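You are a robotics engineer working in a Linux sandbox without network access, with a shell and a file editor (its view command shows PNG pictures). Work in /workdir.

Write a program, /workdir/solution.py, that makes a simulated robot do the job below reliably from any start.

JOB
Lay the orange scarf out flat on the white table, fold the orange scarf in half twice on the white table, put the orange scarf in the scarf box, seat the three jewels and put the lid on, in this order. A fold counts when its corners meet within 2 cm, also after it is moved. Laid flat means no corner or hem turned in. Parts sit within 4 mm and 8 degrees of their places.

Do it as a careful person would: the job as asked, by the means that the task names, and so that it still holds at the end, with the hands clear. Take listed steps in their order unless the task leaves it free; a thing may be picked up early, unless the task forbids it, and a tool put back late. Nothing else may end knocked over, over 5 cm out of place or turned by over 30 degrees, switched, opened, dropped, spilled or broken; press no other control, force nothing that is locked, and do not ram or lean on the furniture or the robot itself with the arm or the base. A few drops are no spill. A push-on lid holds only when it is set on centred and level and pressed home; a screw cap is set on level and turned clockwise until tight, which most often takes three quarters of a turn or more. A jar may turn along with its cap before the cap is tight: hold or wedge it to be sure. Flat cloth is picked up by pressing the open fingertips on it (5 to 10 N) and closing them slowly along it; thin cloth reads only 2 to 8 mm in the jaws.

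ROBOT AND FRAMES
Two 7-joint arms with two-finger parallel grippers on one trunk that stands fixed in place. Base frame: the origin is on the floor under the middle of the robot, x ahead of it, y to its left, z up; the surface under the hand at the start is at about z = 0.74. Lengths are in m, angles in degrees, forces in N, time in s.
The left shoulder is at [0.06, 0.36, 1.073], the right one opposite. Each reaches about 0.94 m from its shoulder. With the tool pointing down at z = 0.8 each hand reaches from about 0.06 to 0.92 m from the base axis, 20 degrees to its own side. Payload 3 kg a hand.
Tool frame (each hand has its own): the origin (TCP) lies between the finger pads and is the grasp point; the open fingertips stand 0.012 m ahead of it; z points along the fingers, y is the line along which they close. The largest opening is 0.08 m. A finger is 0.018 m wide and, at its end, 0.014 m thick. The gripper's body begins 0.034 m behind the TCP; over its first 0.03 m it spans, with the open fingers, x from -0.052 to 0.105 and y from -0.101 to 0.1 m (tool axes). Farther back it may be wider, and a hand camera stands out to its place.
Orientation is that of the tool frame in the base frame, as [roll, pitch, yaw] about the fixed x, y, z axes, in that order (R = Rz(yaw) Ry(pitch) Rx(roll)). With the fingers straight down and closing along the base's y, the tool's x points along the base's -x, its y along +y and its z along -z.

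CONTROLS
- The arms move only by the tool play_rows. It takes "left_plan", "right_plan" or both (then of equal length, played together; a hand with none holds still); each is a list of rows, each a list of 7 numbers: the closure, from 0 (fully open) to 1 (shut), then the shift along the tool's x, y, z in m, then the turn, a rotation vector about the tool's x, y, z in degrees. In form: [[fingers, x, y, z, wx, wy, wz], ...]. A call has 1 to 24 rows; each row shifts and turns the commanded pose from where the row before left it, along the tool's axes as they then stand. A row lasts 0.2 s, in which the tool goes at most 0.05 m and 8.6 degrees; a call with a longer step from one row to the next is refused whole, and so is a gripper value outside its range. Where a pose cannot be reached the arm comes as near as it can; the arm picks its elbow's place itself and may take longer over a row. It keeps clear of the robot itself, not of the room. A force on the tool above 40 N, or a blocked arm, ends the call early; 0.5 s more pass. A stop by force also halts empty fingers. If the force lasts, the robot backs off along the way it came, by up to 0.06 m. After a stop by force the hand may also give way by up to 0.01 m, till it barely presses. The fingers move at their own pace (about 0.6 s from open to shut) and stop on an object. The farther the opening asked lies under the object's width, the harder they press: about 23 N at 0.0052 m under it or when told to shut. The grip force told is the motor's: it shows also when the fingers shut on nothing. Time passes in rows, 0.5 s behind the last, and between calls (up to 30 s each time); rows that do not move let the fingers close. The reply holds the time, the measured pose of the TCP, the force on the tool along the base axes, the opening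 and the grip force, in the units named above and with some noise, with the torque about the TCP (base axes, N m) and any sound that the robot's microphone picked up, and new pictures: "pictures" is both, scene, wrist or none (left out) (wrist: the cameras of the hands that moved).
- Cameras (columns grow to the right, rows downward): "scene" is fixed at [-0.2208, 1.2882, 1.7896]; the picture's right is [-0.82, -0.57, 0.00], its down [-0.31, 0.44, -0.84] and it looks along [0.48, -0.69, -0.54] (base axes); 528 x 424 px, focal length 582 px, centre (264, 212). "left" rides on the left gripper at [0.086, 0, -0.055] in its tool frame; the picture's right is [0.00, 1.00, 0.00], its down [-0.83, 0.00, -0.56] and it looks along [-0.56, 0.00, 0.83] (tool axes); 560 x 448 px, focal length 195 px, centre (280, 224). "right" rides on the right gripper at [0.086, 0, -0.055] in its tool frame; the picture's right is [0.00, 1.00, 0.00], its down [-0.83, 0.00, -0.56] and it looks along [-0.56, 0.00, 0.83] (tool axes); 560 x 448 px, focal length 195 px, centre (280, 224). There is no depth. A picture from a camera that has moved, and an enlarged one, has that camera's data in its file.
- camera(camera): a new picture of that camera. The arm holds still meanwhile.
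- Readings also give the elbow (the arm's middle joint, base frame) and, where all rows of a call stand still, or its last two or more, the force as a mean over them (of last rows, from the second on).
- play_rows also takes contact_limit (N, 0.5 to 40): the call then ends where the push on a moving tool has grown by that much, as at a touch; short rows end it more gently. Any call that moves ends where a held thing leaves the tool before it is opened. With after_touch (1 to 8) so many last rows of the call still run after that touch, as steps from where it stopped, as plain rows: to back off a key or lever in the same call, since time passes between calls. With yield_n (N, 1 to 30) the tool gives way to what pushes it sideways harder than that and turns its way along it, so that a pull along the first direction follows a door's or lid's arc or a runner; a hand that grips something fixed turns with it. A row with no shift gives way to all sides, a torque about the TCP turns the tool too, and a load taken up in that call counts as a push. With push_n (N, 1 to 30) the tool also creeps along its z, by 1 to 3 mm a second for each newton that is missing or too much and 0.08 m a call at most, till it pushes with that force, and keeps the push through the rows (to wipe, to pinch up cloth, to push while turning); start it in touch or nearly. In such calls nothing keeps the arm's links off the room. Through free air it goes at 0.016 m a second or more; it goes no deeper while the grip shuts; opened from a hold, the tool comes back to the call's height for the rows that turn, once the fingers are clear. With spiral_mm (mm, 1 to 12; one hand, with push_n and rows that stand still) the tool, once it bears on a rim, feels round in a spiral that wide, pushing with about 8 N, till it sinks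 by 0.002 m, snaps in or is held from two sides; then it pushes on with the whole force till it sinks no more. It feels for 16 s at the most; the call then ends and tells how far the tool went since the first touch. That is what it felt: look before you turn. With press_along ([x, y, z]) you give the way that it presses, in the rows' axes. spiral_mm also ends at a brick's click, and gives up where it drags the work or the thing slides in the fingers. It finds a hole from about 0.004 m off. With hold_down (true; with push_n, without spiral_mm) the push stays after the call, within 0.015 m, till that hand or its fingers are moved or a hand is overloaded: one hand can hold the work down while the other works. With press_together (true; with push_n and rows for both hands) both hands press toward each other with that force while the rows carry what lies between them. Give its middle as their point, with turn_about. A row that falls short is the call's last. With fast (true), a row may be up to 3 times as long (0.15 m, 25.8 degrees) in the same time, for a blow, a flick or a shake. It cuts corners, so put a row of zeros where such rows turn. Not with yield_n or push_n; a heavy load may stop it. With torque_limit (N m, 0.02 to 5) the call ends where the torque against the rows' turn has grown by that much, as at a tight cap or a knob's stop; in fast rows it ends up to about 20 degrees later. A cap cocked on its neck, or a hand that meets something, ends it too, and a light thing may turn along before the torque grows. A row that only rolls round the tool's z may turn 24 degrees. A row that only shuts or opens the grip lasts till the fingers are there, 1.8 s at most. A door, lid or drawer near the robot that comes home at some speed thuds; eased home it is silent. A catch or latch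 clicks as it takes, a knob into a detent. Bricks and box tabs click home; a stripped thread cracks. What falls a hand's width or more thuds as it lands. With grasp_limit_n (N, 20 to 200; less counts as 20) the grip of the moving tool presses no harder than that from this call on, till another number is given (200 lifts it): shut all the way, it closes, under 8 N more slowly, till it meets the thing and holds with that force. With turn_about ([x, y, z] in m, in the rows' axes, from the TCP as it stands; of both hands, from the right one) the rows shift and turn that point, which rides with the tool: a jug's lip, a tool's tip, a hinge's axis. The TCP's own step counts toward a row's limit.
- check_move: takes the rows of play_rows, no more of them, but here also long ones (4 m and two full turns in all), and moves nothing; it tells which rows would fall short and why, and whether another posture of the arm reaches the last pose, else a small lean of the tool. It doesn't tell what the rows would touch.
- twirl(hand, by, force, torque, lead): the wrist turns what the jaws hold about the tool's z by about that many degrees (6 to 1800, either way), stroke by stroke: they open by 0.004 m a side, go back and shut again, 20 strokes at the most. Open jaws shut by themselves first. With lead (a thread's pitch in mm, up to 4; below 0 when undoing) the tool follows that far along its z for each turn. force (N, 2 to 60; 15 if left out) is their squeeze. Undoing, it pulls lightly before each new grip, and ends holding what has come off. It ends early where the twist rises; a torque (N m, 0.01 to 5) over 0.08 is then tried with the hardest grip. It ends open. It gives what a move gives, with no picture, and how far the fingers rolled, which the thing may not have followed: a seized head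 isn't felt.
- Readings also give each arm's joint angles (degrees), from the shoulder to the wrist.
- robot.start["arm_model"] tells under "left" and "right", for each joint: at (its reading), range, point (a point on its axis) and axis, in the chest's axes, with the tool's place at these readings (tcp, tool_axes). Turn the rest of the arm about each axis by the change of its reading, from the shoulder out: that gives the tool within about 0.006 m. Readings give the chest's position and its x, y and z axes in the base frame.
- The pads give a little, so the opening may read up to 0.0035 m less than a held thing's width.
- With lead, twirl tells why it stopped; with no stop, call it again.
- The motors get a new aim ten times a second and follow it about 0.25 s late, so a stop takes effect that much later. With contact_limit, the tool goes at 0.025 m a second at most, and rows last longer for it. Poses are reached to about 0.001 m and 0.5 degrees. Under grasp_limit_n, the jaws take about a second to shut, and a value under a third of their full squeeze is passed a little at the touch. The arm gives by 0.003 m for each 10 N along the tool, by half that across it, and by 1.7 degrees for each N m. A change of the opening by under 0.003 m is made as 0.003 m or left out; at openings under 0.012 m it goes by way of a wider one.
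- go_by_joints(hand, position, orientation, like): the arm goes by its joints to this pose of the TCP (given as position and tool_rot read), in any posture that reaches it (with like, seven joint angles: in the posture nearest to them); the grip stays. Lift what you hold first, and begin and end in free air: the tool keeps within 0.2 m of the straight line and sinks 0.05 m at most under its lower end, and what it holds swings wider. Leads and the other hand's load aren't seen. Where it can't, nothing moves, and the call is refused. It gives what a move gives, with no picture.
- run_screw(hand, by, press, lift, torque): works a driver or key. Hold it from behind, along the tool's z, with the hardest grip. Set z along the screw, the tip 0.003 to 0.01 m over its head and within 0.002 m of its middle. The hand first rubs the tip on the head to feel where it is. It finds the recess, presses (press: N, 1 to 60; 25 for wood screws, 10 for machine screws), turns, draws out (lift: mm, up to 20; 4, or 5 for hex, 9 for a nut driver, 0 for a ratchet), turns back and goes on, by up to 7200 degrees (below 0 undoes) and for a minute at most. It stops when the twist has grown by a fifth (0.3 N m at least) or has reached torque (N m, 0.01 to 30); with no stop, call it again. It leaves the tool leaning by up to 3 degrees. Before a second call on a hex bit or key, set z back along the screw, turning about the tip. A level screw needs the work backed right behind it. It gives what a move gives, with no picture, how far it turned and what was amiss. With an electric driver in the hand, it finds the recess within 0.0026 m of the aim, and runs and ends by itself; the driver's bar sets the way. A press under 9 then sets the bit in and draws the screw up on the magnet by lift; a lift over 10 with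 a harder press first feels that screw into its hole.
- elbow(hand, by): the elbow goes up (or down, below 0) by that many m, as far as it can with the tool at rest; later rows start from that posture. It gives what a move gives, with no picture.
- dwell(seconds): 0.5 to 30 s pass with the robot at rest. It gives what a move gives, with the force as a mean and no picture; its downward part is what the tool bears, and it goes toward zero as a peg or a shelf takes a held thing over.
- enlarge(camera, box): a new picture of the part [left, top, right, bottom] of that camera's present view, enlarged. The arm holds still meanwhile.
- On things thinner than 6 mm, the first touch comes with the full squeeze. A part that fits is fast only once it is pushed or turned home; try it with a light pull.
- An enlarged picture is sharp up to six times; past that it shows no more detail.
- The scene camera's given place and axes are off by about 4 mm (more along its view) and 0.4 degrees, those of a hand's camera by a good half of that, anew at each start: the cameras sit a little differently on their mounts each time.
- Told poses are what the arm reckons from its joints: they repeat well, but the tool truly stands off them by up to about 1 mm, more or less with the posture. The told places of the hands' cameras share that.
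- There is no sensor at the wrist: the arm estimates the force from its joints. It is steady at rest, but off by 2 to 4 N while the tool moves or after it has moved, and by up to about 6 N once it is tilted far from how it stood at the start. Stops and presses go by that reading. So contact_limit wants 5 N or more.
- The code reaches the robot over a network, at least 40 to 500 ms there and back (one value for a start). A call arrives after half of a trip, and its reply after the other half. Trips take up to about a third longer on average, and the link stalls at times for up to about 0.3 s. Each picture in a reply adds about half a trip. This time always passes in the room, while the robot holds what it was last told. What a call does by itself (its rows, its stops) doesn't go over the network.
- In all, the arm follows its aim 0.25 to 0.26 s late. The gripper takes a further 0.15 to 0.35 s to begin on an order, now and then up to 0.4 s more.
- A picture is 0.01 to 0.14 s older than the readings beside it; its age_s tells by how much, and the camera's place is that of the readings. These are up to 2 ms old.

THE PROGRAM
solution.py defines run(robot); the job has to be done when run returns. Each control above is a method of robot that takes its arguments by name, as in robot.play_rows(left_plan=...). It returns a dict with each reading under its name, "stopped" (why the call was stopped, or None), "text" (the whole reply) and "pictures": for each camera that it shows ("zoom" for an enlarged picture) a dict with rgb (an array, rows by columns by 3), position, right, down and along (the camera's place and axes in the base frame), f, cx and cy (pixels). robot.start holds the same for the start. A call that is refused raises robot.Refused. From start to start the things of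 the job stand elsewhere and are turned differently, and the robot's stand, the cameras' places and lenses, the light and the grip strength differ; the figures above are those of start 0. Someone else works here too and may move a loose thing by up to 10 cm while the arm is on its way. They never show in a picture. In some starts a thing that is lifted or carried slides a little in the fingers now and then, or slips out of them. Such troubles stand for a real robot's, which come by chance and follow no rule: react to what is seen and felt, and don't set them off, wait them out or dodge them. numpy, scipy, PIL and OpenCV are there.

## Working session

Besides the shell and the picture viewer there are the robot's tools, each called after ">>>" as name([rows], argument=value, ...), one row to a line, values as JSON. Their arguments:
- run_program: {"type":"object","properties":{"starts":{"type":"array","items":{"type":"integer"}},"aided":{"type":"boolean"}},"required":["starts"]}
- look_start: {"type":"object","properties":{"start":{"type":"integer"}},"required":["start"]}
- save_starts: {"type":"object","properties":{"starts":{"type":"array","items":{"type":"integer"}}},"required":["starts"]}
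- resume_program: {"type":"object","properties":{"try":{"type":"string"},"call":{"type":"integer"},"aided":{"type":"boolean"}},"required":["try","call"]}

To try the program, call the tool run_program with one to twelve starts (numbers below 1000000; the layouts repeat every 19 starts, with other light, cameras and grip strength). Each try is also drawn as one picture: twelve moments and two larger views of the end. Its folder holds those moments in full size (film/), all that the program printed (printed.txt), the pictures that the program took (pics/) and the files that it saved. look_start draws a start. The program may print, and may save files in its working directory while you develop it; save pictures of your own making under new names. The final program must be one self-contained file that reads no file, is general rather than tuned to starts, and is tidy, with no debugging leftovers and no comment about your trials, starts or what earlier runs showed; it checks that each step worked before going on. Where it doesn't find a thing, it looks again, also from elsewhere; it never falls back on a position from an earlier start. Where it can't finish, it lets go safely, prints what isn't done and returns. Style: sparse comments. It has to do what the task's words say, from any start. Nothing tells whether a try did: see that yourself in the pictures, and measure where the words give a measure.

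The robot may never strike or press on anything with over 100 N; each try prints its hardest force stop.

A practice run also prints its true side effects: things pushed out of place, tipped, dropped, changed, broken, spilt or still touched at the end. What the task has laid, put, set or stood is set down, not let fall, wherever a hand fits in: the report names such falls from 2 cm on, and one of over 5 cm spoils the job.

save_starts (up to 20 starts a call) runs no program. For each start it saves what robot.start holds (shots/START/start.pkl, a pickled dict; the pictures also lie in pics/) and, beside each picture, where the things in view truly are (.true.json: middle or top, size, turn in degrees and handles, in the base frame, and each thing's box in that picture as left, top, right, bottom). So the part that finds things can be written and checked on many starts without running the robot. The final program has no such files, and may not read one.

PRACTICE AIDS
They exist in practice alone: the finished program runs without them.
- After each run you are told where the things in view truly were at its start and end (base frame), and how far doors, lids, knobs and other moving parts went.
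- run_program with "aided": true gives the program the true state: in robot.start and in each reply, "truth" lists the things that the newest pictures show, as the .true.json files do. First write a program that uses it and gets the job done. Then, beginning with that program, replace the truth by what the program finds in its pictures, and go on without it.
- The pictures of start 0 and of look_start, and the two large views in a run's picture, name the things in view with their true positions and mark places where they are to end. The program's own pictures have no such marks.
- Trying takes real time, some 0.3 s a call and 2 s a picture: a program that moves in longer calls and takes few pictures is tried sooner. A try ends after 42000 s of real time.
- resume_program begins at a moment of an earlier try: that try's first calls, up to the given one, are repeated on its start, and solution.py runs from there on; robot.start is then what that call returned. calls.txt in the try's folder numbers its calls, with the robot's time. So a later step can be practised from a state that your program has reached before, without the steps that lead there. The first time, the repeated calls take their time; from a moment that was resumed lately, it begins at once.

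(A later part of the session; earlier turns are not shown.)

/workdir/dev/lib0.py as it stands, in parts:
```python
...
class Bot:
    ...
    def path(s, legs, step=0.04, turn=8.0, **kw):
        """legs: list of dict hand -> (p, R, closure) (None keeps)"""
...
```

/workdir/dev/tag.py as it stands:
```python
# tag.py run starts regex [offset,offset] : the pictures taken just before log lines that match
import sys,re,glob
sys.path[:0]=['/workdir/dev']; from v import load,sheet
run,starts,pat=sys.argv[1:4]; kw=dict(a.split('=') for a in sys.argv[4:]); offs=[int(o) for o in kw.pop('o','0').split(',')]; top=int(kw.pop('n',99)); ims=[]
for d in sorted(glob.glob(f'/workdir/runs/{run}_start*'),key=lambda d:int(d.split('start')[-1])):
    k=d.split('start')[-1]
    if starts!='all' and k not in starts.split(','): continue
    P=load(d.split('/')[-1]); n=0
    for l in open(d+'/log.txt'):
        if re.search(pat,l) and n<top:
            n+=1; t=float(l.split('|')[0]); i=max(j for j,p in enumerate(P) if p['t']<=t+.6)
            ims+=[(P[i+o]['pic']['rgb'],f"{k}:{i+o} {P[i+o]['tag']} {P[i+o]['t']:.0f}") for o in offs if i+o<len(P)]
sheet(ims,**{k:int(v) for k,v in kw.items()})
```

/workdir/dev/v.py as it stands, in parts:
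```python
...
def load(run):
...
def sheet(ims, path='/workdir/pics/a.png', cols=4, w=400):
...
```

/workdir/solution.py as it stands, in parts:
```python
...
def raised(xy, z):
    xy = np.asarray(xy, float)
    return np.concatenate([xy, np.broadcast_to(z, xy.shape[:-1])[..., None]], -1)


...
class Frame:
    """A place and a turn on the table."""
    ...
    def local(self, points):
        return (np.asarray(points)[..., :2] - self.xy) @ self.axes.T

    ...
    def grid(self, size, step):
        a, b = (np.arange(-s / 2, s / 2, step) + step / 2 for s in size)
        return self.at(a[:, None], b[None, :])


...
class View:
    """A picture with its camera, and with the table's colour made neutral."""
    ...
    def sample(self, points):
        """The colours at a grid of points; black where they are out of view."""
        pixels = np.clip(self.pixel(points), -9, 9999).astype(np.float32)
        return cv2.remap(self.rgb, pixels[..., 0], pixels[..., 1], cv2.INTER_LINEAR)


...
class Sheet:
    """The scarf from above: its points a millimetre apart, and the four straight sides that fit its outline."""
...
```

View /workdir/pics/a.png

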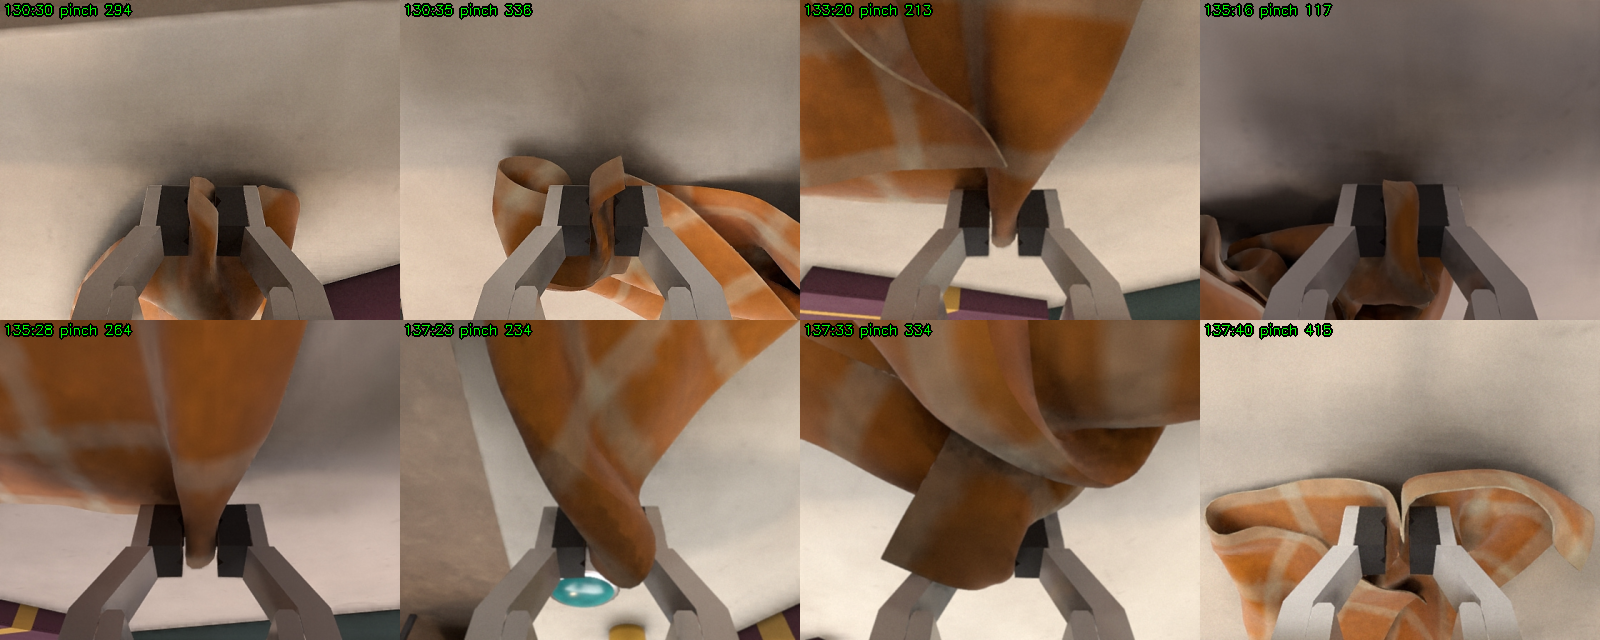

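```bash
cd /workdir; for k in 127 128 131 134 135 136 137 138; do echo == $k; grep -A7 ' way ' runs/047_start$k/log.txt | grep -E ' way |hung| in |packed' | sed -E 's/^ *//; s/0\.([0-9])/.\1/g; s/hung \[[^]]*\]/hung/; s/packed.* T/packed T/' | cut -c1-170; done; python3 dev/tag.py 047 127,128,131,134,136,138 ' in ' o=0,1 cols=4 w=450
```

```text
== 127
569|53 way 155.274 [.7116, .3524] 2.274
577|55 hung T [[.822,.303,1.073],[.825,.302,1.068],[.822,.302,1.073],[.821,.297,1.072]] .09 d [1,5,5,5,6,7]
582|56 in [.6346, .3896, .7934] T [[.624,.397,.817],[.627,.396,.812],[.625,.395,.817],[.623,.39,.816]] .24 d [2,5,5,5,7,8]
591|56 packed T [[.591,.416,.745],[.598,.414,.746],[.596,.414,.75],[.596,.407,.751]] .26 d [4,7,7,7,8,11]
598|57 packed T [[.59,.416,.745],[.597,.414,.746],[.594,.415,.75],[.595,.407,.751]] .26 d [5,6,7,8,8,11]
== 128
548|50 way 213.0419 [.6528, .3272] -11.9581
556|51 hung T [[.752,.391,1.072],[.753,.395,1.068],[.751,.392,1.076],[.753,.393,1.072]] .09 d [2,4,4,4,5,8]
561|53 in [.5812, .2809, .7922] T [[.57,.275,.815],[.57,.279,.811],[.568,.276,.818],[.571,.276,.815]] .23 d [1,3,4,5,5,7]
571|53 packed T [[.536,.267,.745],[.541,.275,.747],[.538,.27,.751],[.545,.27,.754]] .25 d [7,7,7,9,9,13]
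578|54 packed T [[.534,.266,.745],[.537,.274,.746],[.534,.268,.749],[.539,.264,.753]] .25 d [4,7,7,8,9,12]
== 131
646|68 way 153.646 [.7449, .294] 198.646
654|69 hung T [[.851,.247,1.074],[.851,.242,1.072],[.852,.247,1.072],[.855,.244,1.065]] .09 d [2,5,5,8,8,10]
659|70 in [.668, .3324, .7928] T [[.659,.341,.818],[.659,.336,.815],[.659,.341,.815],[.662,.338,.808]] .23 d [3,5,5,7,8,10]
668|71 packed T [[.633,.354,.747],[.636,.341,.755],[.631,.362,.745],[.641,.356,.748]] .25 d [8,8,12,15,17,23]
674|71 packed T [[.632,.354,.749],[.635,.342,.753],[.63,.362,.745],[.64,.356,.749]] .25 d [8,9,12,12,15,22]
== 134
564|53 way 217.7541 [.6863, .3804] 262.7541
572|55 hung T [[.776,.457,1.072],[.78,.457,1.066],[.779,.454,1.071],[.781,.454,1.07]] .1 d [2,4,5,5,6,7]
577|56 in [.6184, .3282, .7921] T [[.605,.326,.817],[.608,.326,.81],[.608,.322,.815],[.61,.323,.814]] .23 d [2,5,5,6,6,7]
583|56 packed T [[.582,.308,.758],[.582,.312,.758],[.574,.311,.751],[.591,.305,.754]] .25 d [4,10,10,11,12,18]
590|57 packed T [[.576,.303,.751],[.576,.308,.749],[.57,.301,.745],[.585,.299,.75]] .25 d [5,8,9,10,12,15]
== 135
924|99 way 184.0646 [.7091, .3587] 49.0646
932|100 hung T [[.828,.369,1.071],[.829,.362,1.072],[.827,.368,1.075],[.828,.372,1.07]] .1 d [3,4,6,6,7,10]
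938|101 in [.6244, .351, .7926] T [[.614,.353,.812],[.615,.346,.813],[.613,.352,.815],[.614,.357,.811]] .24 d [3,4,6,6,7,11]
945|102 packed T [[.579,.354,.745],[.592,.345,.763],[.581,.351,.749],[.582,.356,.749]] .26 d [5,5,5,18,20,23]
953|102 packed T [[.578,.353,.745],[.591,.344,.763],[.58,.35,.749],[.581,.356,.749]] .26 d [5,5,6,18,20,23]
== 136
616|55 way 212.2843 [.7022, .4235] 167.2843
624|56 hung T [[.799,.492,1.074],[.799,.493,1.072],[.8,.489,1.073],[.805,.488,1.069]] .1 d [2,3,4,6,8,8]
630|57 in [.6301, .3787, .7927] T [[.616,.38,.817],[.616,.38,.815],[.617,.377,.816],[.622,.375,.812]] .24 d [2,3,3,6,8,9]
638|58 packed T [[.587,.362,.748],[.585,.363,.747],[.585,.358,.745],[.601,.358,.756]] .26 d [2,5,5,16,19,19]
647|58 packed T [[.585,.361,.748],[.584,.363,.747],[.584,.357,.745],[.599,.357,.756]] .26 d [2,5,6,16,18,18]
== 137
1105|123 way 128.5379 [.6943, .2776] -6.4621
1112|124 hung T [[.771,.185,1.075],[.767,.182,1.073],[.777,.186,1.067],[.769,.184,1.074]] .1 d [2,3,5,10,10,12]
1118|126 in [.6407, .343, .792] T [[.635,.354,.818],[.631,.351,.816],[.641,.355,.81],[.633,.353,.818]] .23 d [2,3,5,10,11,12]
1128|127 packed T [[.612,.372,.758],[.611,.378,.75],[.622,.379,.749],[.611,.376,.75]] .25 d [2,9,10,11,11,15]
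1135|127 packed T [[.612,.373,.758],[.611,.379,.75],[.622,.379,.749],[.61,.376,.75]] .25 d [3,8,10,11,12,14]
== 138
966|118 way 156.9682 [.7235, .381] 201.9682
974|119 hung T [[.833,.336,1.074],[.836,.332,1.075],[.832,.337,1.074],[.833,.335,1.071]] .09 d [1,3,3,5,5,6]
979|121 in [.6459, .4136, .7924] T [[.634,.42,.819],[.638,.416,.82],[.634,.421,.819],[.635,.419,.816]] .23 d [1,3,3,5,5,6]
988|121 packed T [[.605,.428,.748],[.61,.421,.75],[.6,.433,.745],[.605,.43,.746]] .25 d [2,5,7,8,11,16]
994|122 packed T [[.603,.428,.748],[.607,.423,.75],[.598,.434,.745],[.602,.431,.746]] .25 d [3,5,6,8,10,15]Traceback (most recent call last):
  File "/workdir/dev/tag.py", line 11, in <module>
    n+=1; t=float(l.split('|')[0]); i=max(j for j,p in enumerate(P) if p['t']<=t+.6)
            ~~~~~^^^^^^^^^^^^^^^^^
ValueError: could not convert string to float: 'Trying again: stopped in row 8 (right hand): the held thing left the tool; the commanded pose is now the measured one.\n'
```

View /workdir/pics/a.png

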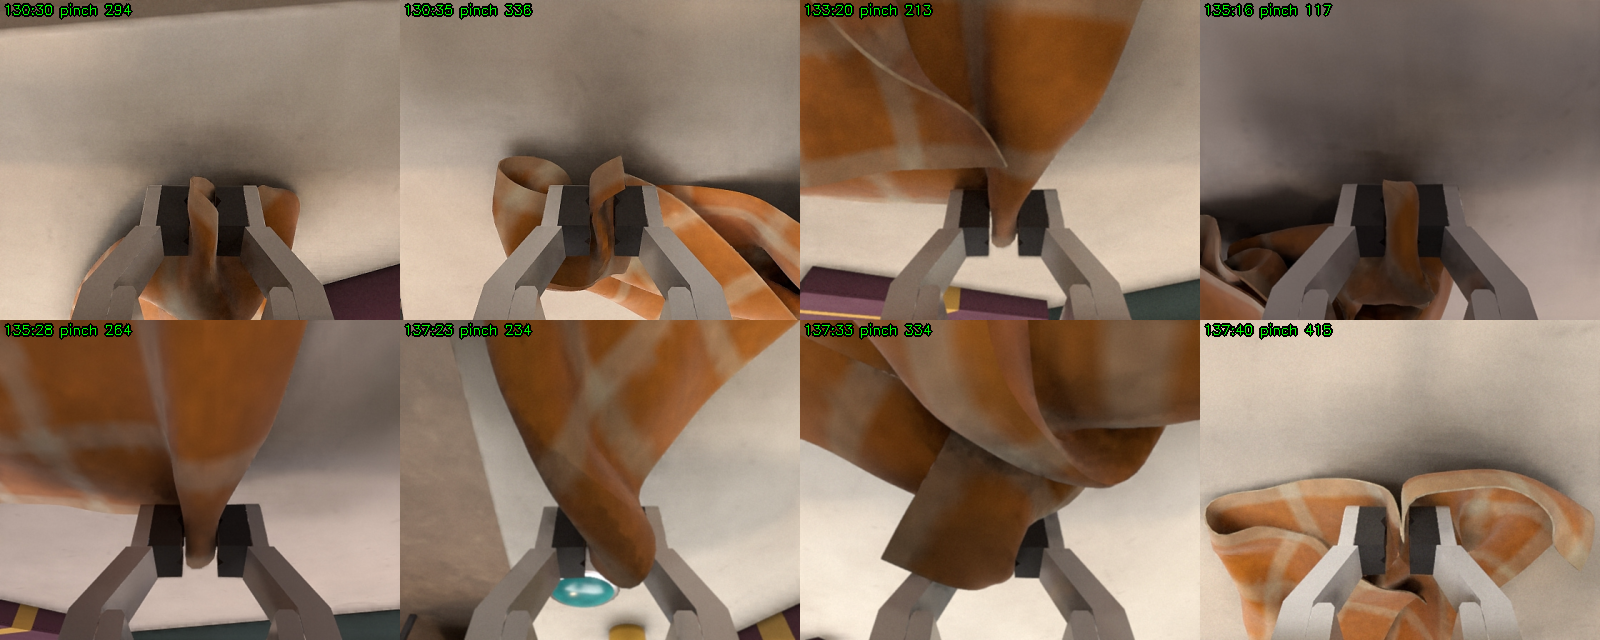

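```bash
cd /workdir; python3 dev/tag.py 047 127,128,131,134,135,136 '\|\d+ in ' o=0,1 cols=4 w=450
```

```text
(no output)
```

View /workdir/pics/a.png

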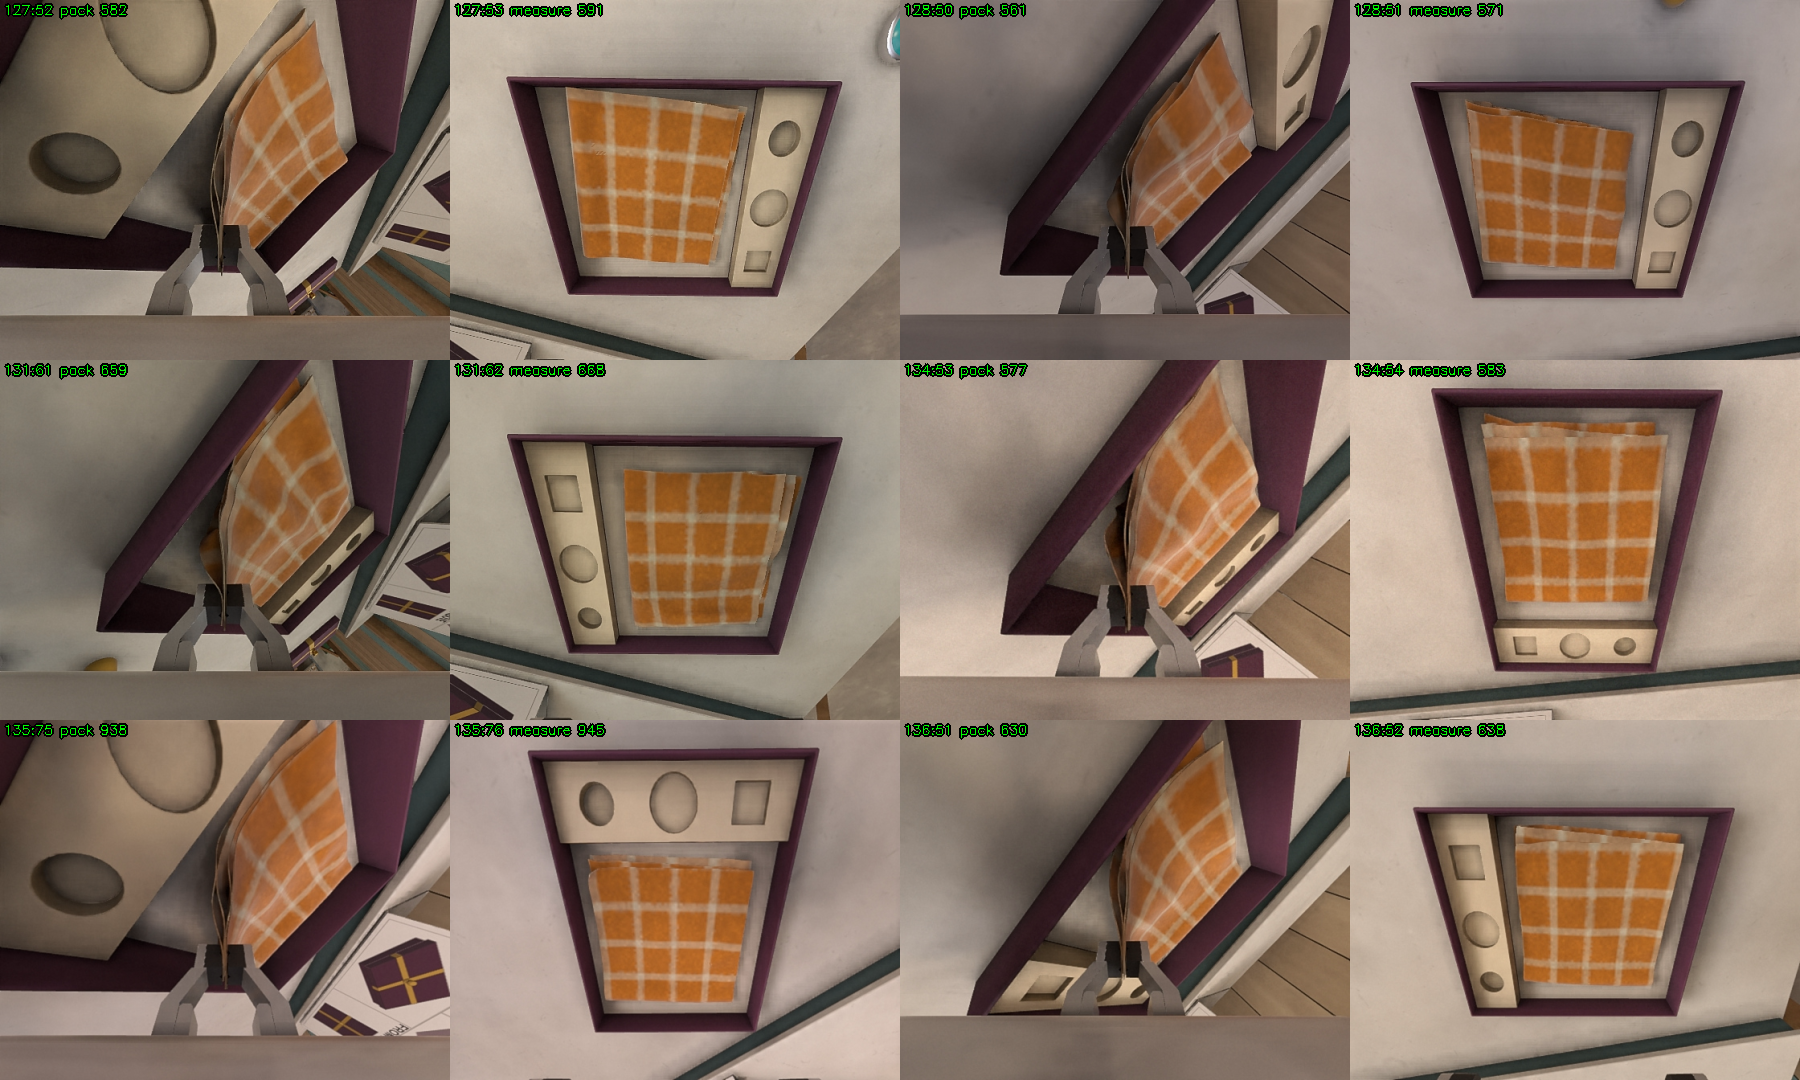

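```bash
cd /workdir; cat > dev/corn.py <<'E'
# corn.py run start:t,... : the four corners enlarged (near-left, near-right, far-right, far-left)
import sys,numpy as np,cv2
sys.path[:0]=['/workdir/dev','/workdir']; from v import load,sheet
import solution as S
run=sys.argv[1]; ims=[]; which=[int(i) for i in (sys.argv[3] if len(sys.argv)>3 else '0123')]
for a in sys.argv[2].split(','):
    k,t=a.split(':'); p=[p for p in load(f'{run}_start{k}') if p['t']<=float(t)+.6][-1]
    v=S.View(p['pic'],p['white'],p['mount']); c=np.array(p['truth']['orange scarf']['own_corners'])
    for i in which:
        key=S.Sheet.CORNERS[i]; q=c[np.argmax((c[:,:2]-c[:,:2].mean(0))@key)]; F=S.Frame(q[:2]-.025*np.array(key)); g=F.grid((.096,.12),.0004)
        im=np.clip(v.sample(S.raised(g,.742)),0,255).astype(np.uint8).copy(); u=(F.local(q)+(.048,.06))/.0004
        cv2.circle(im,(int(u[1]),int(u[0])),4,(0,0,255),1); ims.append((im,f'{a} {i} z{q[2]}'))
sheet(ims,cols=int(sys.argv[4]) if len(sys.argv)>4 else 6,w=300)
E
python3 dev/corn.py 047 135:650,135:708,136:342,136:401,133:447,133:521,132:364,132:421,138:734,138:788,129:1059,129:1115 23 6
```

```text
(no output)
```

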